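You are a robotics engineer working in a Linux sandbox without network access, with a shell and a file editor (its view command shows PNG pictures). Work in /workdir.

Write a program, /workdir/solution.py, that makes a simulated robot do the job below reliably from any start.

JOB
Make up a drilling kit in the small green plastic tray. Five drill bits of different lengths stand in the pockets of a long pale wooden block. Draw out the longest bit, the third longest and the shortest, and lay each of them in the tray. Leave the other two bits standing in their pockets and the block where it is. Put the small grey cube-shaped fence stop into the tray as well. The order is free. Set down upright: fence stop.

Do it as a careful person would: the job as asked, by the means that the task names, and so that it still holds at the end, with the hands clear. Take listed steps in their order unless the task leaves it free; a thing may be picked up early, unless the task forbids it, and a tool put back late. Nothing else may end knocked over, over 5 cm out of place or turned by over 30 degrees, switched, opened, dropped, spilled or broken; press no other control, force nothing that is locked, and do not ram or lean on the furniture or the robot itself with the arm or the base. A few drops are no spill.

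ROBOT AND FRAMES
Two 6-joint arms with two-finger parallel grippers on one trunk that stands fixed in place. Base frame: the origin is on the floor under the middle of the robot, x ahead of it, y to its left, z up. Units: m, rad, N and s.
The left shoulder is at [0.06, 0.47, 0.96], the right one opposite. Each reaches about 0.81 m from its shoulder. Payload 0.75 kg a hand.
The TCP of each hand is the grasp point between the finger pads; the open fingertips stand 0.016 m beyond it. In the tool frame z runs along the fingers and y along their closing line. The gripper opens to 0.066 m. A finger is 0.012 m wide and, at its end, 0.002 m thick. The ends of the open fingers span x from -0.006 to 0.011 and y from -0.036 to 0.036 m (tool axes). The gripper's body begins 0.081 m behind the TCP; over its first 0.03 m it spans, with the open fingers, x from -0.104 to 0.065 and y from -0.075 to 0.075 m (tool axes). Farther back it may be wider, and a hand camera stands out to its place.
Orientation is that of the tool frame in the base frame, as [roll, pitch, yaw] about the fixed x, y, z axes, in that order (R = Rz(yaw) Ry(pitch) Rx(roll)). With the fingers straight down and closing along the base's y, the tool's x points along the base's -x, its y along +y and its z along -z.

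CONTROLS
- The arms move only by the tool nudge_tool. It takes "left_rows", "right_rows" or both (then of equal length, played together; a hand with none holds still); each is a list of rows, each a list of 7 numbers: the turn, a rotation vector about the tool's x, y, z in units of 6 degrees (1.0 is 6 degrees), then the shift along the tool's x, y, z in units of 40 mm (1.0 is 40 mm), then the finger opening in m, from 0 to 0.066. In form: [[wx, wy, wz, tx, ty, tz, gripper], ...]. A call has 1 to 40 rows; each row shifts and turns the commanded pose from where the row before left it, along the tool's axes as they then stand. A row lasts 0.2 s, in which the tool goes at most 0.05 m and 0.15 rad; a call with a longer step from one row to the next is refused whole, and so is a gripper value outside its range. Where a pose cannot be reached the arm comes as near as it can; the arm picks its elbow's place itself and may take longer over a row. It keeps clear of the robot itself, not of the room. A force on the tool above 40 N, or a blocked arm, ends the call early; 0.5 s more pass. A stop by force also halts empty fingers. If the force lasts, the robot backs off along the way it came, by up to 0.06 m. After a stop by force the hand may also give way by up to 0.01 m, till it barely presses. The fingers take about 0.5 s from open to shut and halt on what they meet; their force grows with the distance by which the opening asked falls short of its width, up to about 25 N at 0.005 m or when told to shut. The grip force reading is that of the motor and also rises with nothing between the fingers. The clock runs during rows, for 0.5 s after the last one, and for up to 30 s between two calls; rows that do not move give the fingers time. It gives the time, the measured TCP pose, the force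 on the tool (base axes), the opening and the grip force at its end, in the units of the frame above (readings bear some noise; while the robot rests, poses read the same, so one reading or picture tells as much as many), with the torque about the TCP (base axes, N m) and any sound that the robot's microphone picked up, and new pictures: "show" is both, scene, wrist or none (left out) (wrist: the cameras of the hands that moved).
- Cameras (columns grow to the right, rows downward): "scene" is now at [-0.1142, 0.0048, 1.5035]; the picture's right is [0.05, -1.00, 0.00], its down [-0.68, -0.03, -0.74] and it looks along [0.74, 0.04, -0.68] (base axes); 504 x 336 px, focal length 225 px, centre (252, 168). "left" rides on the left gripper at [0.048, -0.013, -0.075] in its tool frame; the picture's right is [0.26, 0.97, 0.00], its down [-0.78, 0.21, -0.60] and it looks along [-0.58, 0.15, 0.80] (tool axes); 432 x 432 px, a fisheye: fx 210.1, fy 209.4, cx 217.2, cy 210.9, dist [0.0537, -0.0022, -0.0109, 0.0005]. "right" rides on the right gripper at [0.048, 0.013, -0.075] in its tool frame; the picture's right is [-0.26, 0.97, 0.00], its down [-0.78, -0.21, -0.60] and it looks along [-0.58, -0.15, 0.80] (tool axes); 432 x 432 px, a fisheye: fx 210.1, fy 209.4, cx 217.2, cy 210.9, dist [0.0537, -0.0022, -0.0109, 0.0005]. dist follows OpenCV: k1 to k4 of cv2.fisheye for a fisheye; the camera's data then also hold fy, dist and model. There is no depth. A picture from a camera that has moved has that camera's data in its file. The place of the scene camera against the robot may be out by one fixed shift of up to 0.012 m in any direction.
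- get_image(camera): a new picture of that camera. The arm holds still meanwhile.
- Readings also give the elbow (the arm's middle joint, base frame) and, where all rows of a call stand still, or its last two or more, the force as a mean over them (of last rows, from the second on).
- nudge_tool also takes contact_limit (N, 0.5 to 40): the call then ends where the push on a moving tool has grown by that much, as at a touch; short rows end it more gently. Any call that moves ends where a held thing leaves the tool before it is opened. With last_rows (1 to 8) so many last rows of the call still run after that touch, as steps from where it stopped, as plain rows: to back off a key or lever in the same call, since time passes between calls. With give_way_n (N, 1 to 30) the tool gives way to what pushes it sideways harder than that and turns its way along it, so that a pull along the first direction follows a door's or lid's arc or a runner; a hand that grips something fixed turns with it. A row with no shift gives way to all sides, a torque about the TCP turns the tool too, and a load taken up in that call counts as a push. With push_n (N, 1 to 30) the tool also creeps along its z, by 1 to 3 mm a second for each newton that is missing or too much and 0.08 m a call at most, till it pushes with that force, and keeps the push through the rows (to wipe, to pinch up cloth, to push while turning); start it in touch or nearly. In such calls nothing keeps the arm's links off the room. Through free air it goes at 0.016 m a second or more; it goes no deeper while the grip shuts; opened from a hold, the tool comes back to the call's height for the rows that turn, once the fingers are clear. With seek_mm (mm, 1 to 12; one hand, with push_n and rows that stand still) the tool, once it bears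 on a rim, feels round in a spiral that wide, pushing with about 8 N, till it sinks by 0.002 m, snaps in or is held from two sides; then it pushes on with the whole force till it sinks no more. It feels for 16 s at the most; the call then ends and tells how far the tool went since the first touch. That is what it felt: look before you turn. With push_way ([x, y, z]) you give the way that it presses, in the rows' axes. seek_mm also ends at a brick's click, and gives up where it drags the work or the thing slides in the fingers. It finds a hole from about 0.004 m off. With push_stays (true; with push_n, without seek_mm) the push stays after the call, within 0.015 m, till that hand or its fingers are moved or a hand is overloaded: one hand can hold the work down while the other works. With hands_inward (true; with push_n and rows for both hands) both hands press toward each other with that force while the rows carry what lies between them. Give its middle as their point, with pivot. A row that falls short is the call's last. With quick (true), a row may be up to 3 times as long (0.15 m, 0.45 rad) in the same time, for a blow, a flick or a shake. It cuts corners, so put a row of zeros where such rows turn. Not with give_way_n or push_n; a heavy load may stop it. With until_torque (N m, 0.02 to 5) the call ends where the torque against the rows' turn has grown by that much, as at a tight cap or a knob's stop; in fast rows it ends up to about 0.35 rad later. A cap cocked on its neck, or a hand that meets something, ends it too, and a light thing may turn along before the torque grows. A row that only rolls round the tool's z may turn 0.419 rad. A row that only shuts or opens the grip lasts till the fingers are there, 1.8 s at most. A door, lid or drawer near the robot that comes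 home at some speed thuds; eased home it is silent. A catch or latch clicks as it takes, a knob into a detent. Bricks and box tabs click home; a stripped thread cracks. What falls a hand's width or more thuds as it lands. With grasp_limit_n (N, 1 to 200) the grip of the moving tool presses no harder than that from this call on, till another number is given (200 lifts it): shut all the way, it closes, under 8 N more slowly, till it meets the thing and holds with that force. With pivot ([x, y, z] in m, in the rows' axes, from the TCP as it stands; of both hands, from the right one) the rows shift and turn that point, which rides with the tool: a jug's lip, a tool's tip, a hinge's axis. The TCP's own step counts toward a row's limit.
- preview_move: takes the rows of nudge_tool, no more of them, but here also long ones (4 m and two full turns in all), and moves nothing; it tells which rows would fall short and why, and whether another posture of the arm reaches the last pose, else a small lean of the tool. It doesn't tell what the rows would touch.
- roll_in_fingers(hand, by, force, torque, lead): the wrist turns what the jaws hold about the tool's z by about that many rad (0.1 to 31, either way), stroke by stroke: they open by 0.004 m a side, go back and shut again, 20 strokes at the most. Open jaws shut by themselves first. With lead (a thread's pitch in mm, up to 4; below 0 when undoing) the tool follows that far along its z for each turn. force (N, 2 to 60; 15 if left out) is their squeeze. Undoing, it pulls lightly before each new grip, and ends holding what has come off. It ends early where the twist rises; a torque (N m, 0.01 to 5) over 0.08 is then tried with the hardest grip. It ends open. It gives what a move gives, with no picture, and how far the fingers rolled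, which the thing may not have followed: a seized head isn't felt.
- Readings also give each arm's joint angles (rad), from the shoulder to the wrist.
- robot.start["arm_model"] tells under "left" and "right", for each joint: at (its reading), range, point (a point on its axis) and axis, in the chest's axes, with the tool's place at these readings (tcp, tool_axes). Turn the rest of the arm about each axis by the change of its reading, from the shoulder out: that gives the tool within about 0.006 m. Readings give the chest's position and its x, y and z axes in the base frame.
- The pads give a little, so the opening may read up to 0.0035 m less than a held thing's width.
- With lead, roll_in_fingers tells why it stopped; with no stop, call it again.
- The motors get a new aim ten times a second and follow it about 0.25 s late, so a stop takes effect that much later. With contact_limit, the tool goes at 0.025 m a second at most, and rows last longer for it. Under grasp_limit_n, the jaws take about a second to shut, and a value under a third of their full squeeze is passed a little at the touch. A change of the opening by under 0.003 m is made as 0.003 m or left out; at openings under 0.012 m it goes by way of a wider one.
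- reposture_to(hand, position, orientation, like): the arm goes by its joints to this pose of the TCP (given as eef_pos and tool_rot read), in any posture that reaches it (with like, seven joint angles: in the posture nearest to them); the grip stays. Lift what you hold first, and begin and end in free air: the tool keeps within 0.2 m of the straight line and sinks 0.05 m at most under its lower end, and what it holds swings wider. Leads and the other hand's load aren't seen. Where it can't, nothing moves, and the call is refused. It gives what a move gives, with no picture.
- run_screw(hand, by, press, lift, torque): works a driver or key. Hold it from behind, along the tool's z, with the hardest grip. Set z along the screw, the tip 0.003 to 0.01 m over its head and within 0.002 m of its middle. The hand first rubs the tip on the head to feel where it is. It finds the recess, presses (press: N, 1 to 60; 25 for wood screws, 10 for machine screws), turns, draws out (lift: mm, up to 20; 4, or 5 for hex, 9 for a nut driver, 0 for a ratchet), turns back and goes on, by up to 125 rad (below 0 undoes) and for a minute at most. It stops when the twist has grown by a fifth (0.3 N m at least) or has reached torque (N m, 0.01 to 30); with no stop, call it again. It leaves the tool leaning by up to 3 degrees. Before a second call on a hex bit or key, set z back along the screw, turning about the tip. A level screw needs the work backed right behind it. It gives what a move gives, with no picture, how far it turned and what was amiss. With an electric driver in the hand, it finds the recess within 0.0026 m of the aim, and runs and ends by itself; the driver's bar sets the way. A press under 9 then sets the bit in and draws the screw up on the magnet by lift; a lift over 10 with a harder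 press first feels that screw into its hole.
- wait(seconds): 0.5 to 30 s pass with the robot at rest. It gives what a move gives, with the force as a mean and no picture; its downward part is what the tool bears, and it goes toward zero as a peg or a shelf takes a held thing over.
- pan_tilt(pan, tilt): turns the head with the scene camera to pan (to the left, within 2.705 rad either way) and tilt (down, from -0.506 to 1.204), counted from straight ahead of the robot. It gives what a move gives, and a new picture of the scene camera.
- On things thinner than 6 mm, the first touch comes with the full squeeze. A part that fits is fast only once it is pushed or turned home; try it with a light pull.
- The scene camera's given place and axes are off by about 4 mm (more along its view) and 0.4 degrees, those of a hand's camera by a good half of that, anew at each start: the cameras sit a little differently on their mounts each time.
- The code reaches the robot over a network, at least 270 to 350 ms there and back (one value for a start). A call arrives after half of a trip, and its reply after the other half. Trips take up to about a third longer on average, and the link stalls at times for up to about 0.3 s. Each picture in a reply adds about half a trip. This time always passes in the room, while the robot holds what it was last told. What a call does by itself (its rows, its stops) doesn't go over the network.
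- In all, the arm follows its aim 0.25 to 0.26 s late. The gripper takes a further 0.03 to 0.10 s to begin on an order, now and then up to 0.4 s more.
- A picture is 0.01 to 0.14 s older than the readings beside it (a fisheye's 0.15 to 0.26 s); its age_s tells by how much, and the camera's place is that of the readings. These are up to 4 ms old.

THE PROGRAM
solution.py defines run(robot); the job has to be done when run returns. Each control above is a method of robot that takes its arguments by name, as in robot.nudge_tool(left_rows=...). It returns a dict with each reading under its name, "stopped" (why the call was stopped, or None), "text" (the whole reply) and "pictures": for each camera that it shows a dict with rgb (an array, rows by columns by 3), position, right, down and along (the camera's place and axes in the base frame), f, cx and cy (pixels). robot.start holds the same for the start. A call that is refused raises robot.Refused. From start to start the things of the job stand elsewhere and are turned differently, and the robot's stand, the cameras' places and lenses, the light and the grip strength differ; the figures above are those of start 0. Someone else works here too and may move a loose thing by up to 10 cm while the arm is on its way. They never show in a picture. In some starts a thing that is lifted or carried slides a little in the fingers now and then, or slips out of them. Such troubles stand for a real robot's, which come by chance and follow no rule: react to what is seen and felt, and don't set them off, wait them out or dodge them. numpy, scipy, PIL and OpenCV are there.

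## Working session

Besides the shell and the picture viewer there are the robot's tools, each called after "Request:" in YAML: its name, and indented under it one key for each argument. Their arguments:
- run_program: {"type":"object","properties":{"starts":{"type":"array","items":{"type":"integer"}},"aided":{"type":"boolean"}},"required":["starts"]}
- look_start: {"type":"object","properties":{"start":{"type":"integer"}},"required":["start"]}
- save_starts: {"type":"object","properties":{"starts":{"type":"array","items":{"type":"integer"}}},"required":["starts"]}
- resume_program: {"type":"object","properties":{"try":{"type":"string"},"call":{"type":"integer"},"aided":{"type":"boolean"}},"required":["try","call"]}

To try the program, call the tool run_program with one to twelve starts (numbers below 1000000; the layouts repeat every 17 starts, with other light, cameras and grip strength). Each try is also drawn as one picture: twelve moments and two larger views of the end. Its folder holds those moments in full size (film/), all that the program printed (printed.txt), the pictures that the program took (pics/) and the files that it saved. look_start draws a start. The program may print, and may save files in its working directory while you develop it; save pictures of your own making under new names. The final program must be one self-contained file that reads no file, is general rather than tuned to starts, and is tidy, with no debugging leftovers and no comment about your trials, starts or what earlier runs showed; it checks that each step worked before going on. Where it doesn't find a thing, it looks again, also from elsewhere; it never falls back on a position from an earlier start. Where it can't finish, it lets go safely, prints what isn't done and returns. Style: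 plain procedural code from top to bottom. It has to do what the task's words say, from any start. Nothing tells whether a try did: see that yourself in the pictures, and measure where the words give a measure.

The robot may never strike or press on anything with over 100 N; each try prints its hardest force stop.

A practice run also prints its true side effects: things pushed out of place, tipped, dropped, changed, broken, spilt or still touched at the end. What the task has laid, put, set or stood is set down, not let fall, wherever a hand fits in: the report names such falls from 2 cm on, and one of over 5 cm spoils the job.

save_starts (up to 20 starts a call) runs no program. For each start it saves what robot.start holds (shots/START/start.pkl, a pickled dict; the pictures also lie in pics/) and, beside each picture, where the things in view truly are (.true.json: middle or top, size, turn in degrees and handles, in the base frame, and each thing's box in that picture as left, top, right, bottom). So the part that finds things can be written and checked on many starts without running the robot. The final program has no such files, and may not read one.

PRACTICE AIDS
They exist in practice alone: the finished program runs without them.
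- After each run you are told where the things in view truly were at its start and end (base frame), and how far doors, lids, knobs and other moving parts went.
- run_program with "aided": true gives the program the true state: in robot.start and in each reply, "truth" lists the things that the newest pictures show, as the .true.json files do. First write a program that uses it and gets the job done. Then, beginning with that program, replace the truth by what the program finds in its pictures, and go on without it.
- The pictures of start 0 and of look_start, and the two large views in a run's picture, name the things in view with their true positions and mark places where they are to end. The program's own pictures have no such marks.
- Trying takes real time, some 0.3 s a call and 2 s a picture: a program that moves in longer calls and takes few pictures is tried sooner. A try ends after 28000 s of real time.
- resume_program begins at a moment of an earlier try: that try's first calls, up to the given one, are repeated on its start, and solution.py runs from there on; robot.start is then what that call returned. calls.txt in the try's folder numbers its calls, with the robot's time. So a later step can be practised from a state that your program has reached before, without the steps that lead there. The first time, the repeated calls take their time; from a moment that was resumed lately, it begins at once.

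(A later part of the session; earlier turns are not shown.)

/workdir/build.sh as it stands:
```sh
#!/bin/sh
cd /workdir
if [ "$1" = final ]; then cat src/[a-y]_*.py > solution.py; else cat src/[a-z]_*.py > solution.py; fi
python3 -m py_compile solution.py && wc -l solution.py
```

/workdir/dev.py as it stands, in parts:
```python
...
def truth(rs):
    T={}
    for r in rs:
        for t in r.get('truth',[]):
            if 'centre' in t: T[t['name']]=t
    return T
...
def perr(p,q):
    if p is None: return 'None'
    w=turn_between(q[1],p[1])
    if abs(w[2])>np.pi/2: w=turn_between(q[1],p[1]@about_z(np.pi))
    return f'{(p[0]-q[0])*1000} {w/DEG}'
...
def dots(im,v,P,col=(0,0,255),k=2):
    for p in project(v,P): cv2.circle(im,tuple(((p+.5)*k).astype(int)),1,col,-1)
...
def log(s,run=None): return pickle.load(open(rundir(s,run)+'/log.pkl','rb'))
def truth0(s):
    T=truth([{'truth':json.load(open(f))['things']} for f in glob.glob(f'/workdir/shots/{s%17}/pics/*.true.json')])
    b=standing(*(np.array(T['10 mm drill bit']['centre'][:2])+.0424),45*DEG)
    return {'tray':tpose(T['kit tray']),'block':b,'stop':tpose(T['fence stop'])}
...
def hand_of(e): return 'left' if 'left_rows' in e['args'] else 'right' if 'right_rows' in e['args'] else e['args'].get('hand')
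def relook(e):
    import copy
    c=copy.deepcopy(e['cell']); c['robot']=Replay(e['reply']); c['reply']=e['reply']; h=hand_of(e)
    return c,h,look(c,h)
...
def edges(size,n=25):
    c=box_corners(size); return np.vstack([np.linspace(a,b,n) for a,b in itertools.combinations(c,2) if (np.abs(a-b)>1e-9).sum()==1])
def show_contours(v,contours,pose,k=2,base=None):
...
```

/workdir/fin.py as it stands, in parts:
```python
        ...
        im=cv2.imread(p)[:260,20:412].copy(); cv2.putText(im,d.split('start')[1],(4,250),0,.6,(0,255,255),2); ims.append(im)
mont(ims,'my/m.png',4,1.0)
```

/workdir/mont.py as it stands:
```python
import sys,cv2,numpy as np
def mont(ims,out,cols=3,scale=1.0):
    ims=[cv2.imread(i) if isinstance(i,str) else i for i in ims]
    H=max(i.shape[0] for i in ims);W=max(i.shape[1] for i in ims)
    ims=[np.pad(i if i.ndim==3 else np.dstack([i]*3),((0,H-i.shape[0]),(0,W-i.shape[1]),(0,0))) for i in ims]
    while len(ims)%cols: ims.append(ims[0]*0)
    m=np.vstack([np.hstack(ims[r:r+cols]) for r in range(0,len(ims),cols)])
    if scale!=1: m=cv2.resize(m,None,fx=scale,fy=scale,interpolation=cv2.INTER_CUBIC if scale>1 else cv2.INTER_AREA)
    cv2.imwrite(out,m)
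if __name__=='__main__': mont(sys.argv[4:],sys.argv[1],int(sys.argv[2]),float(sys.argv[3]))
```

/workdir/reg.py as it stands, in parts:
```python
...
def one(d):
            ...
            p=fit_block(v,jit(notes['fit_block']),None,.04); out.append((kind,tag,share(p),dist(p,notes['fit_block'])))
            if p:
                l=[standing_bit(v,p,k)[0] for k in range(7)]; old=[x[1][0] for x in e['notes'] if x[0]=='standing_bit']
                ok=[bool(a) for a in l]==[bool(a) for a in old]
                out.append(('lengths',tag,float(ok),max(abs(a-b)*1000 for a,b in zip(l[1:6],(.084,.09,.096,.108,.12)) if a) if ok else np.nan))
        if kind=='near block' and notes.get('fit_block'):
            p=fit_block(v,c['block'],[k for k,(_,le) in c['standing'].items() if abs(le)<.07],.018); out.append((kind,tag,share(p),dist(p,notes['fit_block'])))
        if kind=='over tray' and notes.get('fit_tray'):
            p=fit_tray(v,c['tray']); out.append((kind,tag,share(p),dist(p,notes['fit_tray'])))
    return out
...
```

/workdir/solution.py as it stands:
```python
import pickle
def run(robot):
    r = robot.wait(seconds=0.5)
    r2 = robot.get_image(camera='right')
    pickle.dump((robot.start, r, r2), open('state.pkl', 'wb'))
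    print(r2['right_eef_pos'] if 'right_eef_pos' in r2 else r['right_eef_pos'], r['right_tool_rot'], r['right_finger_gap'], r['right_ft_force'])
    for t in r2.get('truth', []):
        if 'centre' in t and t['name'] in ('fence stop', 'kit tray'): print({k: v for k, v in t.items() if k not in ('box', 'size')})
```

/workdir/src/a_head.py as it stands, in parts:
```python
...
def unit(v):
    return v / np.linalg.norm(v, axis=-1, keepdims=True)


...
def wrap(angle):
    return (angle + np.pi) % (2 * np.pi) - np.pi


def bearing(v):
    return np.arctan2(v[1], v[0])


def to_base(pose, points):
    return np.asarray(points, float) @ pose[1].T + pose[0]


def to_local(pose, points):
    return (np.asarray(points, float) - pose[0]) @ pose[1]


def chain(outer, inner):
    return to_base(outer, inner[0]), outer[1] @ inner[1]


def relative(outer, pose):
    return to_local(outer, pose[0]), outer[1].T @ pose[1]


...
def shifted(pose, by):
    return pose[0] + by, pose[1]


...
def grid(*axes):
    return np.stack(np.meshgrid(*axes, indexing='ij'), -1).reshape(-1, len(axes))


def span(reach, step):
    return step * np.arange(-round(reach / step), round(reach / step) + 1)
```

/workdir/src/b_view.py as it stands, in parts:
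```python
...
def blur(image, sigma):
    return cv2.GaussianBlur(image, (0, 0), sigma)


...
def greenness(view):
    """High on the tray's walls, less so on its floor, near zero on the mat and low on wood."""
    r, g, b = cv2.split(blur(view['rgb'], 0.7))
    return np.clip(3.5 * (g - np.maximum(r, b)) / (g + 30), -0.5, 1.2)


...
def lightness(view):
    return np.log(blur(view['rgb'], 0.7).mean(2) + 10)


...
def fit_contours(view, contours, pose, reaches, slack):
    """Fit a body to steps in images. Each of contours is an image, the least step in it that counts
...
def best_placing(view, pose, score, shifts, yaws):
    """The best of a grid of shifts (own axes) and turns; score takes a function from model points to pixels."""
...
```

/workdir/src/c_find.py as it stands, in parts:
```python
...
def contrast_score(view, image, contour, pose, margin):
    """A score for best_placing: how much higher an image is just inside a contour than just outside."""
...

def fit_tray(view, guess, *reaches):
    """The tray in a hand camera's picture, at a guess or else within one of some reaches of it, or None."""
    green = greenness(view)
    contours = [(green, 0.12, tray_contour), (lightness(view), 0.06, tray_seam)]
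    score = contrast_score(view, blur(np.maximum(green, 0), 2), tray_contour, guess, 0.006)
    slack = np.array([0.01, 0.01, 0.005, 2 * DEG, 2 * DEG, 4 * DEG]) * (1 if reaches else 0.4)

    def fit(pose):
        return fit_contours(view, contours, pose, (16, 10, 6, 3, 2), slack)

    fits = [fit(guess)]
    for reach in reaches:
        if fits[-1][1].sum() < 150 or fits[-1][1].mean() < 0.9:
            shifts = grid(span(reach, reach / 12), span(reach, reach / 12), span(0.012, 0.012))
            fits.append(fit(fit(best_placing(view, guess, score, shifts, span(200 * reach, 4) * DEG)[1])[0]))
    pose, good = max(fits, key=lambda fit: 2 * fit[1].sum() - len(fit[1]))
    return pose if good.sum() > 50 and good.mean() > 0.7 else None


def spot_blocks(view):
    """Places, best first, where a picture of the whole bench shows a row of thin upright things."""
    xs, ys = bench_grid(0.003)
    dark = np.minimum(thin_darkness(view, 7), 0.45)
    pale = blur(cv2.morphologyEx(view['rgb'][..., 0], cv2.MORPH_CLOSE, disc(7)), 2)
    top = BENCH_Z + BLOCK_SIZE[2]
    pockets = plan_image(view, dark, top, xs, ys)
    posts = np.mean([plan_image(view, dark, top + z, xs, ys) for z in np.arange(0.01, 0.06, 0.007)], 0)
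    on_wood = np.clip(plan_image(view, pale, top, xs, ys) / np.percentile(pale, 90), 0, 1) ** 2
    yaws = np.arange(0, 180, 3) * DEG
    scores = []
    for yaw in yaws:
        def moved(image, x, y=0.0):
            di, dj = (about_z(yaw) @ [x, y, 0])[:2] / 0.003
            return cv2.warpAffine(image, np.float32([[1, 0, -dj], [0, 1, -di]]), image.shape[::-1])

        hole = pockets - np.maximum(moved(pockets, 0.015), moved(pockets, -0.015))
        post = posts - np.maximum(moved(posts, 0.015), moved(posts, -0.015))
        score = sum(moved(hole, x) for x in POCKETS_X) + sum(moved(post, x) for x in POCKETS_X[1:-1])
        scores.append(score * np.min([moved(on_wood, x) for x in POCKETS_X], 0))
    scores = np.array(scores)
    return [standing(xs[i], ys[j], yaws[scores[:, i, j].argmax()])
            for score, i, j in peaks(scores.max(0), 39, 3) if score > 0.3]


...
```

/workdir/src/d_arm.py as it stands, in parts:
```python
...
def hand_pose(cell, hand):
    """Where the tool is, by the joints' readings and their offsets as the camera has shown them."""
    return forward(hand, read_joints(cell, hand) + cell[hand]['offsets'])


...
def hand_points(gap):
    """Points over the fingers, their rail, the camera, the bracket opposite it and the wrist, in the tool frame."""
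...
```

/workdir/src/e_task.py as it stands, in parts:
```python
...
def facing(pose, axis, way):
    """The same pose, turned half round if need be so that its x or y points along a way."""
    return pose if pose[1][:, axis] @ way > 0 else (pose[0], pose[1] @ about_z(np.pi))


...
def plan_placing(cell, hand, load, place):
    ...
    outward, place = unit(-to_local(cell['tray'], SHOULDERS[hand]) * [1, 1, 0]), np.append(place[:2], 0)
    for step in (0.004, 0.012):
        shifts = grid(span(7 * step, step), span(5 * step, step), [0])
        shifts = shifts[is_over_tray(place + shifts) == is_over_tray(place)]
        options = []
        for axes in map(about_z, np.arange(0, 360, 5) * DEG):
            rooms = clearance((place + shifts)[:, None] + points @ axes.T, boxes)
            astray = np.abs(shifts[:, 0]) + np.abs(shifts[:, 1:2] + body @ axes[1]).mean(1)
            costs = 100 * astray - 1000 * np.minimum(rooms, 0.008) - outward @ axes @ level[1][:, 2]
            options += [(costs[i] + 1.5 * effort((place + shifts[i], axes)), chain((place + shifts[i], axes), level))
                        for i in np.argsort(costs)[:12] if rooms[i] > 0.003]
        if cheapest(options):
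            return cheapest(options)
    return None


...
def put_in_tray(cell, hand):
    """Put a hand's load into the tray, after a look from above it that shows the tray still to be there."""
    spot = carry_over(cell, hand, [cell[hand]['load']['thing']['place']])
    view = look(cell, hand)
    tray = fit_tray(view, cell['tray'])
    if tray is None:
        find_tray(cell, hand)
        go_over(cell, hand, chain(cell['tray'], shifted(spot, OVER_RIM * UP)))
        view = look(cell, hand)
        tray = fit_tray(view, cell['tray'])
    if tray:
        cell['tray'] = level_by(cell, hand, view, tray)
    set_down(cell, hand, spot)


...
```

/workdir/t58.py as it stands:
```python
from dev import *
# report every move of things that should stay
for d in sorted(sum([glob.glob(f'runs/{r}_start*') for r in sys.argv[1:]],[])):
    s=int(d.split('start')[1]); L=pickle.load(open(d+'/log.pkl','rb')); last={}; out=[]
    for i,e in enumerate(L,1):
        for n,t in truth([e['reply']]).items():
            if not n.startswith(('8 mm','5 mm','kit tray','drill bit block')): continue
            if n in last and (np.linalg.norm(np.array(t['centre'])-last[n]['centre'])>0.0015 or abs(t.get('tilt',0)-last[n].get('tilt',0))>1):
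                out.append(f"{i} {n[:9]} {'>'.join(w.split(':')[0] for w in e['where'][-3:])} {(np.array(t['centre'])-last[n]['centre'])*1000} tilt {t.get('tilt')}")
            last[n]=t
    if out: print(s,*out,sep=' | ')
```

Request:
resume_program:
  try: "032_start1014"
  call: 38
  aided: true

```text
start 1014: the program ran to its end; ended at 79 s after 2 calls; force stops 0; side effects: acrylic stop is still touched; picture: runs/033_start1014/film.png
truly, at the start (base frame, m): 10 mm drill bit middle [0.502, 0.05, 0.924], turned -135.0 degrees; kit tray top [0.424, -0.099, 0.866], turned -45.0 degrees; fence stop middle [0.664, -0.124, 0.884], turned -25.0 degrees; kit tray middle [0.424, -0.099, 0.877], turned -45.0 degrees; 8 mm drill bit middle [0.523, 0.071, 0.918], turned -135.0 degrees; drill bit block middle [0.544, 0.092, 0.872], turned -135.0 degrees
truly, at the end (base frame, m): 10 mm drill bit middle [0.502, 0.05, 0.924], turned -135.0 degrees; kit tray top [0.424, -0.099, 0.866], turned -45.0 degrees; 6 mm drill bit middle [0.544, 0.092, 0.912], turned -135.0 degrees; fence stop middle [0.454, -0.159, 0.946], turned -63.0 degrees; kit tray middle [0.424, -0.099, 0.877], turned -45.0 degrees; 8 mm drill bit middle [0.523, 0.071, 0.918], turned -135.0 degrees; drill bit block middle [0.544, 0.092, 0.872], turned -135.0 degrees; cutting mat middle [0.767, -0.182, 0.861], turned -132.0 degrees
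[0.4441, -0.1448, 0.9593] [-3.014, 0.775, -2.508] 0.049 [10.6, 10.0, -3.0]
{'name': 'fence stop', 'centre': [0.454, -0.159, 0.946], 'yaw': -63.0, 'tilt': 4, 'foot_top_z': [0.923, 0.969]}
{'name': 'kit tray', 'centre': [0.424, -0.099, 0.877], 'yaw': -45.0, 'tilt': 1, 'foot_top_z': [0.86, 0.893]}
```

```bash
cd /workdir && ./build.sh && cat tr.py
```

```text
1582 solution.py
from show import *
# log with the truth of one thing: tr.py START RUN NAME [from to]
L=log(int(sys.argv[1]),sys.argv[2]); nm=sys.argv[3]; a=int(sys.argv[4]) if len(sys.argv)>4 else 1; b=int(sys.argv[5]) if len(sys.argv)>5 else len(L); prev=None
for i,e in enumerate(L,1):
    T=truth([e['reply']]); t=[v for k,v in T.items() if k.startswith(nm)]; ts=t and f"{t[0]['centre']} t{t[0].get('tilt')} y{t[0]['yaw']}"
    show=ts if ts and ts!=prev else ''; prev=ts or prev
    if not a<=i<=b: continue
    h=hand_of(e); r=e['reply']; w=[x.split(':')[0] for x in e['where'] if not x.startswith(('run','persist'))]
    notes=[n for n in e['notes'] if n[0] not in ('refine','plan_placing','standing_bit','level_by','travel')]
    tool=''
    if h and (show or notes):
        p,R=tool_of(r,h); tool=f"tool{p*1000} z{R[:,2].round(2).tolist()}"
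    if show or notes or r['stopped']: print(i,'>'.join(w[-3:]),(f"g{r[h+'_finger_gap']*1000:.1f}" if h else ''),'STOP' if r['stopped'] else '',tool,'|',show,'|',' '.join(fmt(n) for n in notes))
```

Request:
run_program:
  starts: [1014]
  aided: true

```text
start 1014: the program ran to its end; ended at 371 s after 169 calls; force stops 0; side effects: none; picture: runs/034_start1014/film.png
truly, at the start (base frame, m): 10 mm drill bit middle [0.502, 0.05, 0.924], turned -135.0 degrees; kit tray top [0.424, -0.099, 0.866], turned -45.0 degrees; fence stop middle [0.664, -0.124, 0.884], turned -25.0 degrees; kit tray middle [0.424, -0.099, 0.877], turned -45.0 degrees; 8 mm drill bit middle [0.523, 0.071, 0.918], turned -135.0 degrees; drill bit block middle [0.544, 0.092, 0.872], turned -135.0 degrees
truly, at the end (base frame, m): 10 mm drill bit middle [0.441, -0.069, 0.87], turned 50.0 degrees; kit tray top [0.427, -0.103, 0.866], turned -45.0 degrees; 6 mm drill bit middle [0.407, -0.08, 0.869], turned 45.0 degrees; 4 mm drill bit middle [0.386, -0.096, 0.868], turned 46.0 degrees; fence stop middle [0.457, -0.161, 0.888], turned -63.0 degrees
The kit is made up.
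calls 169 pictures 34
```

```bash
cd /workdir && python3 tr.py 1014 034 "fence" 10 56 | cut -c1-230; python3 show.py 1014 12 50 034 | cut -c1-260; python3 t58.py 034; python3 - <<'E'
from dev import *
L=log(1014,'034')
for i in (14,15,20,29,33,37,38,39,40,45):
    print(i,L[i-1]['cell']['right']['offsets']/DEG, L[i-1]['cell']['right']['mount'] and L[i-1]['cell']['right']['mount'][0]*1000)
E
```

```text
14 find_tray>look_at>look g66.1  tool[ 363.4 -171.2 1000.1] z[0.41, 0.4, -0.82] |  | fit_tray[430.1 -90.6 862.4]-43,[-3.   3.3]
19 find_stop>look_at>look g66.1  tool[ 618.9 -167.3  997.6] z[0.5, 0.25, -0.83] |  | fit_stop[ 666.7 -110.4  860.8]-27,[0. 0.] plan_grip
28 take>pick_up>look g66.1  tool[ 652.6 -136.9  950.7] z[0.32, 0.62, -0.72] |  | refit_stop[ 659.8 -110.7  852. ]-29,[0. 0.]
31 take>pick_up>look g66.1  tool[ 646.4 -137.5  939.4] z[0.34, 0.61, -0.72] |  | refit_stop[ 660.2 -110.8  851.2]-28,[0. 0.]
34 pick_up>grasp>set_gap g49.3  tool[ 657.1 -116.1  889.6] z[0.33, 0.62, -0.71] | [0.665, -0.124, 0.884] t0 y-25.0 | 
35 rise>move_to>travel g49.3  tool[ 631.7 -131.8  933.5] z[0.33, 0.61, -0.72] | [0.639, -0.139, 0.927] t1 y-25.0 | 
36 rise>move_to>travel g49.3  tool[ 630.3 -131.9  944.4] z[0.33, 0.62, -0.71] | [0.638, -0.139, 0.939] t0 y-25.0 | 
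37 put_in_tray>carry_over>travel g49.3  tool[ 445.2 -144.   959.3] z[0.63, 0.32, -0.71] | [0.453, -0.159, 0.941] t4 y-63.0 | 
38 bring>put_in_tray>look g49.3  tool[ 445.1 -144.1  959.3] z[0.63, 0.32, -0.71] | [0.453, -0.16, 0.941] t4 y-63.0 | fit_tray[427.7 -84.6 863.7]-47,[-0.1 -0.1]
39 set_down>move_to>travel g49.3  tool[ 443.6 -141.6  916.7] z[0.64, 0.33, -0.7] | [0.455, -0.16, 0.899] t3 y-63.0 | 
40 set_down>move_to>travel g49.3  tool[ 444.2 -141.   915.2] z[0.63, 0.33, -0.7] | [0.455, -0.159, 0.898] t3 y-62.0 | 
41 set_down>touch_down>travel g49.3  tool[ 445.2 -140.2  905.8] z[0.64, 0.33, -0.7] | [0.457, -0.159, 0.889] t3 y-63.0 | 
43 put_in_tray>set_down>set_gap g60.0  tool[ 444.2 -140.4  901.8] z[0.64, 0.33, -0.7] | [0.457, -0.161, 0.888] t1 y-64.0 | 
44 rise>move_to>travel g60.3  tool[ 442.7 -142.8  976. ] z[0.64, 0.32, -0.7] | [0.457, -0.161, 0.888] t1 y-63.0 | 
49 find_stop>look_at>look g66.1  tool[ 385.4 -193.2 1002.3] z[0.44, 0.37, -0.82] |  | fit_stop[ 459.1 -152.9  866.5]-65,[0. 0.] fit_tray[431.2 -92.2 858.5]-47,[0.1 0.8]
55 rank_bits>find_block>look g66.1  tool[ 490.2  141.2 1077.4] z[0.54, -0.5, -0.68] |  | fit_block[547.   85.  862.4]-133,[-0.  -0.3]
12 look_at:1046>go_over>travel g66  miss[0.1 1.  0.9] 
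13 find_tray:1055>look_at>set_gap g66   
14 find_tray:1055>look_at>look g66  fit_tray[430.1 -90.6 862.4]-43,[-3.   3.3] level_by[428.8 -86.5 861.4]-47,[0.  0.3] (225, 0.99)
15 rise:860>move_to>travel g66  miss[-1.2 -0.8  2.2] 
16 look_at:1046>go_over>swing_to g66   
17 look_at:1046>go_over>travel g66  miss[-0.7  0.3 -3.6] 
18 find_stop:1122>look_at>set_gap g66   
19 find_stop:1122>look_at>look g66  fit_stop[ 666.7 -110.4  860.8]-27,[0. 0.] plan_grip (209, 0.99)
20 rise:860>move_to>travel g66  miss[ 0.9 -1.  -4. ] 
21 pick_up:1337>go_over>swing_to g66   
22 pick_up:1337>go_over>travel g66  miss[ 1.5 -0.6  0.1] 
23 take:1449>pick_up>set_gap g66   
24 pick_up:1340>move_to>travel g66  miss[ 1.4 -0.6 -6. ] 
25 pick_up:1340>move_to>travel g66  miss[-2.3 -0.1 -7.2] 
26 pick_up:1340>move_to>travel g66  miss[1.8 0.6 5.5] 
27 pick_up:1340>move_to>travel g66  miss[-0.8 -0.1  1.6] 
28 take:1449>pick_up>look g66  refit_stop[ 659.8 -110.7  852. ]-29,[0. 0.] (184, 0.98)
29 pick_up:1340>move_to>travel g66  miss[ 1.  -0.8 -7. ] 
30 pick_up:1340>move_to>travel g66  miss[ 0.8 -1.3 -1.3] 
31 take:1449>pick_up>look g66  refit_stop[ 660.2 -110.8  851.2]-28,[0. 0.] (184, 0.98)
32 pick_up:1347>move_to>travel g66  miss[-0.6 -0.5  4.9] 
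33 pick_up:1347>move_to>travel g66  miss[0.9 0.7 0.6] 
34 pick_up:1351>grasp>set_gap g49   
35 rise:860>move_to>travel g49  miss[  0.2   0.2 -10.7] 
36 rise:860>move_to>travel g49  miss[-0.7  0.2  1. ] 
37 put_in_tray:1261>carry_over>travel g49  miss[ 0.8  0.3 -0.3] 
38 bring:1455>put_in_tray>look g49  fit_tray[427.7 -84.6 863.7]-47,[-0.1 -0.1] level_by[426.7 -85.3 861.2]-47,[0.1 0.1] 
39 set_down:1247>move_to>travel g49  miss[-0.8  0.6  2. ] 
40 set_down:1247>move_to>travel g49  miss[0.  0.1 0.1] 
41 set_down:1251>touch_down>travel g49  miss[ 0.3  1.2 -0.1] 
42 set_down:1251>touch_down>travel g49  miss[0.5 1.  3.9] 
43 put_in_tray:1271>set_down>set_gap g60   
44 rise:860>move_to>travel g60  miss[-0.8 -1.3 -1.6] 
45 rise:860>move_to>travel g60  miss[-0.4 -0.6  1.1] 
46 look_at:1046>go_over>swing_to g60   
47 look_at:1046>go_over>travel g60  miss[-0.6 -0.4  0.1] 
48 find_stop:1122>look_at>set_gap g66   
49 find_stop:1122>look_at>look g66  fit_stop[ 459.1 -152.9  866.5]-65,[0. 0.] fit_tray[431.2 -92.2 858.5]-47,[0.1 0.8] (186, 0.85)
50 rise:860>move_to>travel g66  miss[ 0.1 -2.2  1.3] 
1014 | 43 kit tray put_in_tray>set_down>set_gap [ 2. -3.  0.] tilt 1
14 [0. 0. 0. 0. 0. 0.] None
15 [ 0.   0.2  0.3  1.1 -0.7  5.4] [ 48.3  12.  -75.5]
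20 [ 0.   0.2  0.3  1.1 -0.7  5.4] [ 48.3  12.  -75.5]
29 [ 0.   0.2  0.3  1.1 -0.7  5.4] [ 48.3  12.2 -75.1]
33 [ 0.   0.2  0.3  1.1 -0.7  5.4] [ 48.3  12.1 -74.8]
37 [ 0.   0.2  0.3  1.1 -0.7  5.4] [ 48.3  12.1 -74.8]
38 [ 0.   0.2  0.3  1.1 -0.7  5.4] [ 48.3  12.1 -74.8]
39 [ 0.   0.3  0.5  1.1 -0.8  5.5] [ 48.3  12.1 -74.8]
40 [ 0.   0.3  0.5  1.1 -0.8  5.5] [ 48.3  12.1 -74.8]
45 [ 0.   0.3  0.5  1.1 -0.8  5.5] [ 48.3  12.1 -74.8]
```

```bash
cd /workdir && cat > t83.py <<'E'
from dev import *
E=[]
for d in sorted(sum([glob.glob(f'runs/{r}_start*') for r in sys.argv[1:]],[])):
    L=pickle.load(open(d+'/log.pkl','rb')); s=int(d.split('start')[1]); T0=truth0(s)['tray']
    for i,e in enumerate(L):
        w=[x.split(':')[0] for x in e['where']]; c=e['cell']
        if 'touch_down' in w and 'set_down' in w and 'touch_down' not in str(L[i-1]['where']):
            h=hand_of(e); ld=c[h]['load']; c=dict(c,reply=L[i-1]['reply']); T=truth([x['reply'] for x in L[:i]])['fence stop']
            tool=hand_pose(c,h); est=relative(c['tray'],chain(tool,ld['held'])); tr=facing(T0,0,c['tray'][1][:,0])
            true=to_local(tr,T['centre'])-STOP_MIDDLE; err=(true-est[0])*1000
            yaw=wrap(2*((T['yaw']+45)*DEG-bearing(est[1][:,0])))/2/DEG
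            ax=relative(c['tray'],tool)[1]; cl=ax[:,1]*np.sign(ax[0,1]); fw=unit(ax[:,2]*[1,1,0])
            pts=to_base(relative(c['tray'],tool),hand_points(ld['opening'])); pts=pts[pts[:,2]<.045]
            print(d[5:],'est',est[0]*1000,'err',err,'close %.1f fwd %.1f yaw %.0f'%(err@cl,err@fw,yaw),'heading %.0f tilt %.0f'%(bearing(fw)/DEG,np.arccos(-ax[2,2])/DEG),'finger room %.0f'%(94-pts[:,0].max()*1000),'roll off %.1f'%(c[h]['offsets'][5]/DEG), 'w %.0f'%(ld['width']*1000))
            E.append([*err,err@cl,err@fw])
E=np.array(E); print(E.mean(0),E.std(0))
E
python3 t83.py 027 028 031 034 | cut -c1-170
```

```text
027_start135 est [ 51.4 -21.8  11.5] err [-6.1 -2.2  0.5] close -4.6 fwd -4.6 yaw 0 heading 65 tilt 35 finger room 11 roll off -0.9 w 50
027_start144 est [52.5 -8.9 11.3] err [-0.2  4.7  0.7] close -1.8 fwd 4.3 yaw 6 heading 69 tilt 60 finger room 11 roll off 2.6 w 43
027_start150 est [ 50.9 -22.3  11.3] err [-2.8 -0.3  2.7] close -2.4 fwd -1.5 yaw -0 heading 66 tilt 25 finger room 10 roll off 4.5 w 49
027_start152 est [ 51.2 -21.3  11. ] err [-8.7  0.1  2. ] close -8.0 fwd -3.6 yaw -1 heading 65 tilt 25 finger room 10 roll off 0.0 w 49
028_start170 est [ 51.8 -26.6  13.1] err [0.5 8.2 3.9] close -0.9 fwd 8.2 yaw 5 heading 80 tilt 45 finger room 8 roll off 3.0 w 42
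028_start171 est [ 56.9 -21.4  13.4] err [-0.4  0.2 -0.4] close 0.1 fwd 0.4 yaw -0 heading 170 tilt 25 finger room 22 roll off 1.8 w 41
028_start173 est [ 51.4 -22.5  11.5] err [-1.9  4.1  1.5] close -0.0 fwd 4.5 yaw 1 heading 115 tilt 25 finger room 9 roll off 2.7 w 41
028_start175 est [ 52.4 -22.4  12.4] err [-4.3 -1.7 -0.4] close -3.2 fwd -3.4 yaw -1 heading 64 tilt 25 finger room 8 roll off 1.3 w 49
028_start177 est [ 51.5 -22.1  11.1] err [-2.7  0.2 -0.1] close -2.5 fwd -1.0 yaw -1 heading 65 tilt 25 finger room 9 roll off -3.1 w 49
028_start178 est [ 51.9 -22.3  11.5] err [-2.4 -1.7 -0.5] close -1.5 fwd -2.6 yaw -0 heading 65 tilt 40 finger room 9 roll off 3.2 w 49
028_start182 est [ 51.  -21.5  11.9] err [-0.8  3.8 -0.9] close -1.7 fwd 3.5 yaw -1 heading 76 tilt 40 finger room 7 roll off 2.0 w 49
028_start183 est [ 51.6 -21.9  12.9] err [-11.3  -0.1  -0.9] close -10.2 fwd -4.8 yaw -0 heading 65 tilt 45 finger room 10 roll off -4.4 w 49
028_start185 est [ 52.8 -22.1  13.7] err [-1.2  3.   0.3] close -2.3 fwd 2.2 yaw -1 heading 65 tilt 25 finger room 9 roll off 3.0 w 49
031_start177 est [ 52.  -20.7  10.6] err [-3.2 -2.6 -0.6] close -1.8 fwd -3.7 yaw -0 heading 65 tilt 25 finger room 9 roll off -3.2 w 49
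031_start180 est [ 52.3 -22.9  11.2] err [-1.4  0.3 -3.2] close -1.4 fwd -0.3 yaw -0 heading 65 tilt 25 finger room 12 roll off 6.7 w 41
031_start205 est [ 57.4 -22.3  12.8] err [-4.3  0.4 -0.8] close -0.4 fwd 4.4 yaw 1 heading 170 tilt 25 finger room 21 roll off 1.6 w 40
031_start212 est [ 51.  -22.   12.5] err [-2.9 -0.7  0.5] close -2.4 fwd -1.8 yaw -2 heading 65 tilt 45 finger room 10 roll off 3.3 w 49
031_start219 est [ 52.8 -21.5  11.9] err [ 1.   7.4 -5.9] close -2.2 fwd 7.1 yaw -0 heading 65 tilt 25 finger room 8 roll off 2.9 w 49
031_start224 est [ 52.8 -20.7  11.6] err [-4.   1.6  0.4] close -3.0 fwd 3.1 yaw 0 heading 115 tilt 25 finger room 7 roll off 2.6 w 41
031_start227 est [ 51.  -22.1  12.2] err [-0.8  3.  -1.2] close -2.0 fwd 2.4 yaw 0 heading 65 tilt 25 finger room 10 roll off -1.0 w 49
031_start234 est [ 52.1 -22.2  12. ] err [1.  3.1 0. ] close -0.5 fwd 3.2 yaw 0 heading 65 tilt 45 finger room 9 roll off -4.7 w 49
031_start238 est [ 51.1 -25.2  10.8] err [-0.2  2.6  2.2] close -0.6 fwd 2.5 yaw 11 heading 80 tilt 45 finger room 8 roll off 2.4 w 43
031_start254 est [ 50.6 -22.4  10.7] err [-4.7 -3.7 -1.7] close -2.7 fwd -5.4 yaw -0 heading 65 tilt 35 finger room 12 roll off -1.7 w 49
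031_start284 est [ 50.4 -23.2  11.2] err [-0.9  4.8  0.8] close -2.9 fwd 3.9 yaw -1 heading 65 tilt 25 finger room 10 roll off 2.3 w 49
031_start296 est [ 51.1 -21.9  12.4] err [-3.  -2.2 -1.4] close -1.8 fwd -3.2 yaw -1 heading 65 tilt 25 finger room 10 roll off -2.9 w 49
034_start1014 est [ 51.9 -21.9  12.1] err [12.5  1.4  3.9] close 11.7 fwd 4.5 yaw -2 heading 75 tilt 45 finger room 6 roll off 5.5 w 49
[-2.1  1.3  0.1 -1.9  0.7] [4.  3.  2.  3.5 3.8]
```

```bash
cd /workdir && cat > t84.py <<'E'
from dev import *
ims=[]
for s,run in ((1014,'034'),(183,'028'),(152,'027'),(234,'031')):
    L=log(s,run); e=next(e for e in L if e['reply'].get('pictures') and any(w.startswith('put_in_tray') for w in e['where']))
    c,h,v=relook(e); p=[n[1] for n in e['notes'] if n[0]=='fit_tray'][0]
    print(s,[n[1] for n in e['notes'] if n[0]=='refine'],'prior',perr(p,c['tray']))
    im=show_contours(v,[(greenness(v),.12,tray_contour),(lightness(v),.06,tray_seam)],p)
    im[cv2.resize(v['hidden'],None,fx=2,fy=2)>.5]//=2
    dots(im,v,to_base(chain(hand_pose(c,h),c[h]['load']['held']),edges(STOP_SIZE)),(255,0,255))
    ims.append(im[:560])
mont(ims,'my/m.png',2,.9)
E
python3 t84.py
```

```text
1014 [(71, 0.81)] prior [-1.1  1.9  2.3] [ 0.4 -0.1  0.5]
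183 [(78, 0.88)] prior [-11.8   1.5   0.7] [ 0.5 -0.6 -1.3]
152 [(83, 0.99)] prior [-9.   1.  -1.9] [ 0.1 -0.2 -0.7]
234 [(90, 1.0)] prior [-3.1 -5.5 -0.2] [ 0.1 -0.3 -0.7]
```

View /workdir/my/m.png

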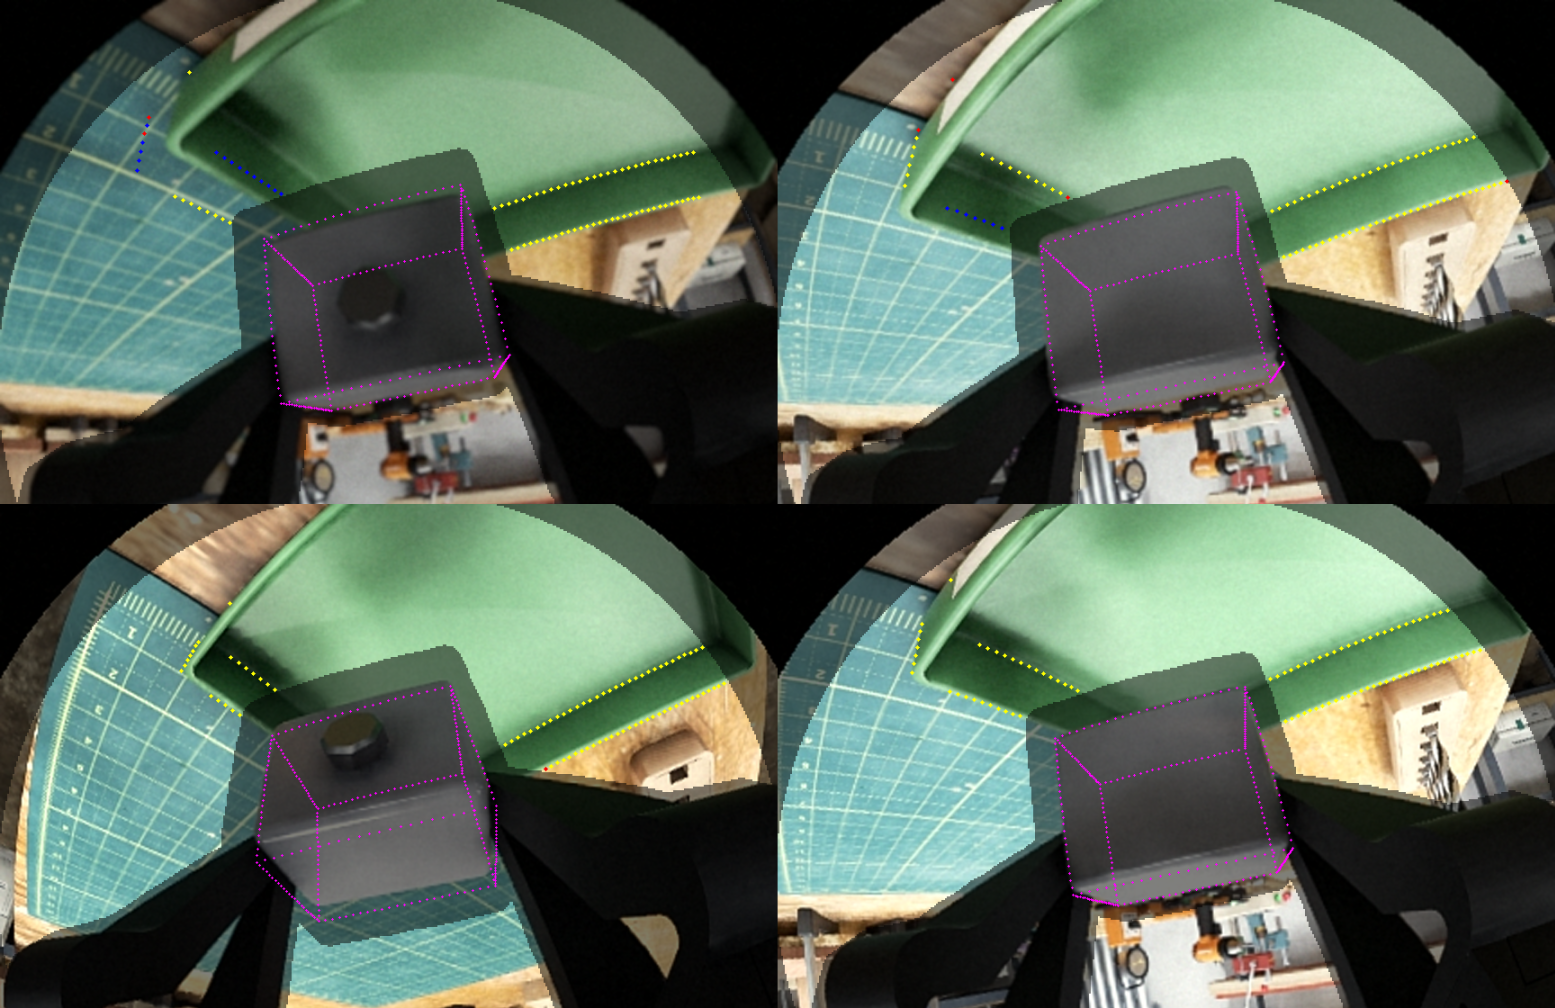

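```bash
cd /workdir && cat > t85.py <<'E'
from dev import *
import copy
C=[]
for d in sorted(sum([glob.glob(f'runs/{r}_start*') for r in ('015','016','027','028','031','034')],[])):
    L=pickle.load(open(d+'/log.pkl','rb')); s=int(d.split('start')[1]); T0=truth0(s)['tray']
    for i,e in enumerate(L):
        w=[x.split(':')[0] for x in e['where']]
        if e['reply'].get('pictures') and w[-2:]==['put_in_tray','look']:
            h=hand_of(e); ld=e['cell'][h]['load']
            if not ld or 'thing' not in ld or 'width' not in ld and d[5:8]=='015' and not isinstance(ld['thing'],dict): continue
            T=truth([e['reply']]); nm=ld['thing']['name']; key={'fence stop':'fence stop','longest bit':'10 mm drill bit','third longest bit':'6 mm drill bit','shortest bit':'4 mm drill bit'}[nm]
            if key not in T: continue
            e2={k:e[k] for k in ('cell','reply','args')}
            C.append({'tag':f'{d[5:8]}/{s}/{i+1}','e':e2,'name':nm,'true':to_local(facing(T0,0,e['cell']['tray'][1][:,0]),T[key]['centre'])})
print(len(C),sum(c['name']=='fence stop' for c in C)); pickle.dump(C,open('my/over.pkl','wb'))
E
python3 t85.py; cat > t86.py <<'E'
from dev import *
C=[c for c in pickle.load(open('my/over.pkl','rb')) if c['name']=='fence stop']
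for k in C:
    c,h,v=relook(k['e']); mid=to_base(chain(hand_pose(c,h),c[h]['load']['held']),STOP_MIDDLE)
    f=lambda p: 'None' if p is None else str((k['true']-to_local(p,mid))*1000)
    print(k['tag'],'prior',f(c['tray']),'now',f(fit_tray(v,c['tray'])),'search',f(fit_tray(v,c['tray'],.02)))
E
python3 t86.py
```

```text
123 30
016/119/33 prior [ 3.9  2.9 -1.9] now [-0.3  5.6 -0.1] search [-0.8  5.2  0.1]
016/132/35 prior [ 0.4 16.2 -3.8] now [ 0.6  4.8 -1.7] search [ 2.1  2.6 -2.4]
016/144/34 prior [ 1.9 -1.9 -1.8] now [-3.2 -1.1 -0.7] search [-1.6 -2.7 -1.2]
016/150/35 prior [0.  1.6 1. ] now [-2.8 -2.3  0.3] search [-2.5 -2.6 -0.5]
027/135/42 prior [-3.6  1.   3.5] now [-5.8 -2.8  1.4] search [-4.7 -3.4  0.7]
027/144/63 prior [6.8 6.3 2.8] now [-0.6  3.5  0.4] search [0.8 0.4 0.2]
027/150/59 prior [0.2 2.9 4.3] now [-3.4 -1.3  3.2] search [-3.3 -1.5  2.2]
027/152/61 prior [-1.3  6.2  4.9] now [-8.7 -0.2  2.2] search [-8.3 -1.   1.3]
028/170/36 prior [1.7 4.8 0.9] now [-1.1  7.7  3. ] search [-0.9  7.4  2.8]
028/171/34 prior [1.6 2.4 0.5] now [ 0.3  0.7 -0. ] search [-0.1  0.2 -0.5]
028/173/34 prior [-2.1  3.8  1.7] now [-0.9  3.8  1.5] search [-4.2  1.8  7. ]
028/175/35 prior [-3.8  3.5  1.6] now [-3.9 -1.3  0. ] search [-3.4 -1.5 -0.5]
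028/177/53 prior [-1.2  0.9 -1.3] now [-2.5 -1.  -1.1] search [-2.4 -1.2 -1.5]
028/178/52 prior [-0.4 -1.5 -3.1] now [-3.4 -2.1 -2. ] search [-2.5 -3.3 -2.4]
028/182/35 prior [-0.4  5.8 -0.3] now [-1.3  3.9 -1. ] search [-0.7  3.4 -1.6]
028/183/36 prior [-1.   9.1 -1.6] now [-10.9  -0.4  -1.1] search [-11.1  -0.5  -0.3]
028/185/34 prior [0.3 6.8 0.9] now [-1.1  3.9  0.6] search [-0.9  3.9 -0. ]
031/177/35 prior [-2.7 -0.4 -0.2] now [-3.6 -2.5 -0.1] search [-3.6 -2.5 -0.5]
031/180/51 prior [ 0.2  4.  -3.1] now [-0.7  0.9 -1.5] search [-0.9  0.6 -1.5]
031/205/33 prior [-1.6  4.1 -1.2] now [-2.2  0.6 -1.7] search [-2.6 -0.2 -2.3]
031/212/37 prior [ 2.9 -2.  -1.5] now [-4.1 -1.1 -0.6] search [-3. -2. -1.]
031/219/33 prior [-0.6  5.4 -3.8] now [ 1.8  8.6 -6.2] search [ 1.5  9.9 -6.4]
031/224/31 prior [-2.1  5.5  0.7] now [-3.4  2.5  0.3] search [-3.5  1.9  0.5]
031/227/33 prior [-0.6  6.  -1.9] now [ 1.2  3.8 -0.7] search [ 1.9  2.9 -1.1]
031/234/39 prior [-0.  10.3 -0.9] now [ 1.2  3.1 -1.1] search [ 2.8  2.  -2. ]
031/238/31 prior [3.9 1.9 1.1] now [-1.2  3.2  3.1] search [0.2 2.7 1.9]
031/254/34 prior [-3.9  0.4 -1.3] now [-3.9 -4.1 -2.1] search [-2.4 -5.4 -2.9]
031/284/49 prior [1.4 7.3 1.4] now [0.1 4.2 0.8] search [-0.1  4.7 -0.3]
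031/296/34 prior [-2.  -0.6 -0.8] now [-3.2 -2.7 -0.9] search [-3.  -2.8 -1.7]
034/1014/38 prior [11.4 -0.8  1.1] now [ 9.7 -0.2  3.1] search [-0.7 -0.5  0.4]
```

```bash
cd /workdir && python3 - <<'E'
p='src/c_find.py'; s=open(p).read()
a=s.index("def fit_tray(view"); b=s.index("def spot_blocks")
s=s[:a]+'''def fit_tray(view, guess, *reaches):
    """The tray in a hand camera's picture, within the first that will do of some reaches of a guess, or None."""
    green = greenness(view)
    contours = [(green, 0.12, tray_contour), (lightness(view), 0.06, tray_seam)]
    score = contrast_score(view, blur(np.maximum(green, 0), 2), tray_contour, guess, 0.006)
    slack = np.array([0.01, 0.01, 0.005, 2 * DEG, 2 * DEG, 4 * DEG]) * reaches[0] / 0.036

    def fit(pose):
        return fit_contours(view, contours, pose, (16, 10, 6, 3, 2), slack)

    fits = [fit(guess)]
    for reach in reaches:
        if fits[-1][1].sum() < 150 or fits[-1][1].mean() < 0.9:
            shifts = grid(span(reach, reach / 12), span(reach, reach / 12), span(reaches[0] / 3, 0.012))
            fits.append(fit(fit(best_placing(view, guess, score, shifts, span(100 * reach, 4) * DEG)[1])[0]))
    pose, good = max(fits, key=lambda fit: 2 * fit[1].sum() - len(fit[1]))
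    return pose if good.sum() > 50 and good.mean() > 0.7 else None


'''.replace('span(100 * reach, 4)','span(200 * reach, 4)')+s[b:]
open(p,'w').write(s)
E
cat > t86.py <<'E'
from dev import *
from multiprocessing import Pool
cv2.setNumThreads(1)
C=pickle.load(open('my/over.pkl','rb'))
def oldfit(view,guess):
    contours=[(greenness(view),.12,tray_contour),(lightness(view),.06,tray_seam)]
    pose,good=fit_contours(view,contours,guess,(16,10,6,3,2),np.array([.01,.01,.005,2*DEG,2*DEG,4*DEG])*.4)
    return pose if good.sum()>50 and good.mean()>.7 else None
def one(k):
    c,h,v=relook(k['e']); ld=c[h]['load']; mid=to_base(chain(hand_pose(c,h),ld['held']),STOP_MIDDLE if k['name']=='fence stop' else [0,0,.004])
    f=lambda p: np.full(3,np.nan) if p is None else (k['true']-to_local(p,mid))*1000
    out=[f(c['tray']),f(oldfit(v,c['tray'])),f(fit_tray(v,c['tray'],.015))]
    for dx in (-.012,.012):
        g=shifted(c['tray'],dx*c['tray'][1][:,0]); out+=[f(oldfit(v,g)),f(fit_tray(v,g,.015))]
    return out
if __name__=='__main__':
    R=np.array(Pool(2).map(one,C)); st=np.array([k['name']=='fence stop' for k in C])
    for m,nm in ((st,'stop'),(~st,'bits')):
        for j,n in enumerate(('prior','old','new','old-12','new-12','old+12','new+12')):
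            X=R[m,j]; print(nm,n,'none',np.isnan(X[:,0]).sum(),'mean',np.nanmean(X,0),'sd',np.nanstd(X,0),'min',np.nanmin(X,0),'max',np.nanmax(X,0))
E
OMP_NUM_THREADS=1 python3 t86.py
```

```text
stop prior none 0 mean [ 0.3  3.7 -0.1] sd [3.1 3.9 2.2] min [-3.9 -2.  -3.8] max [11.4 16.2  4.9]
stop old none 0 mean [-1.9  1.3 -0.1] sd [3.5 3.2 1.9] min [-10.9  -4.1  -6.2] max [9.7 8.6 3.2]
stop new none 0 mean [-2.4  1.1 -0.1] sd [2.9 3.2 1.9] min [-11.8  -4.3  -6.3] max [1.9 8.7 3.4]
stop old-12 none 0 mean [-8.9  0.9  0.5] sd [5.8 3.9 1.8] min [-19.3  -6.1  -2.1] max [0.3 9.1 3.9]
stop new-12 none 0 mean [-4.7  0.5  0.4] sd [5.1 3.  1.7] min [-19.3  -4.5  -2.6] max [1.2 7.4 3.9]
stop old+12 none 3 mean [ 4.8  1.6 -0.8] sd [8.2 3.2 2.5] min [-4.7 -4.1 -7.3] max [30.7  8.6  4.9]
stop new+12 none 0 mean [-2.2  1.  -0.3] sd [3.9 3.1 2.3] min [-18.5  -4.1  -7.3] max [3.4 8.7 3.3]
bits prior none 0 mean [ 0.8  2.6 -0.4] sd [2.1 3.5 2.3] min [-3.4 -6.4 -6.5] max [ 6.6 10.9  4.6]
bits old none 0 mean [ 1.4 -0.1 -1.4] sd [1.5 0.8 0.6] min [-5.2 -3.6 -4.9] max [ 6.1  1.2 -0.3]
bits new none 0 mean [ 1.3 -0.1 -1.5] sd [1.6 0.8 0.6] min [-5.2 -3.5 -5. ] max [ 6.   1.2 -0.4]
bits old-12 none 0 mean [ 0.4 -0.1 -1.4] sd [1.5 0.8 0.5] min [-5.6 -4.3 -4. ] max [ 5.1  1.3 -0.4]
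bits new-12 none 0 mean [ 0.7 -0.1 -1.6] sd [1.6 0.8 0.7] min [-5.6 -3.2 -5.7] max [ 5.3  1.4 -0.5]
bits old+12 none 0 mean [ 2.3 -0.1 -1.4] sd [1.7 0.8 0.7] min [-4.4 -3.1 -5.6] max [ 7.4  1.2 -0.2]
bits new+12 none 0 mean [ 1.9 -0.1 -1.5] sd [1.6 0.8 0.7] min [-4.6 -3.2 -5.8] max [ 5.8  1.4 -0.3]
```

```bash
cd /workdir && sed -i "s/fit_tray(view, cell\['tray'\])/fit_tray(view, cell['tray'], 0.015)/; s/1000 \* np.minimum(rooms, 0.008)/1000 * np.minimum(rooms, 0.01)/" src/e_task.py && sed -i "s/p=fit_tray(v,c\['tray'\]);/p=fit_tray(v,c['tray'],.015);/" reg.py && grep -n "fit_tray(\|minimum(rooms" src/e_task.py && ./build.sh
```

```text
102:        tray = view and fit_tray(view, facing(guess, 0, guess[0]), 0.036, 0.12)
175:                    cell['tray'] = fit_tray(view, cell['tray'], 0.024) or cell['tray']
271:            costs = 100 * astray - 1000 * np.minimum(rooms, 0.01) - outward @ axes @ level[1][:, 2]
309:    tray = fit_tray(view, cell['tray'], 0.015)
314:        tray = fit_tray(view, cell['tray'], 0.015)
1582 solution.py
```

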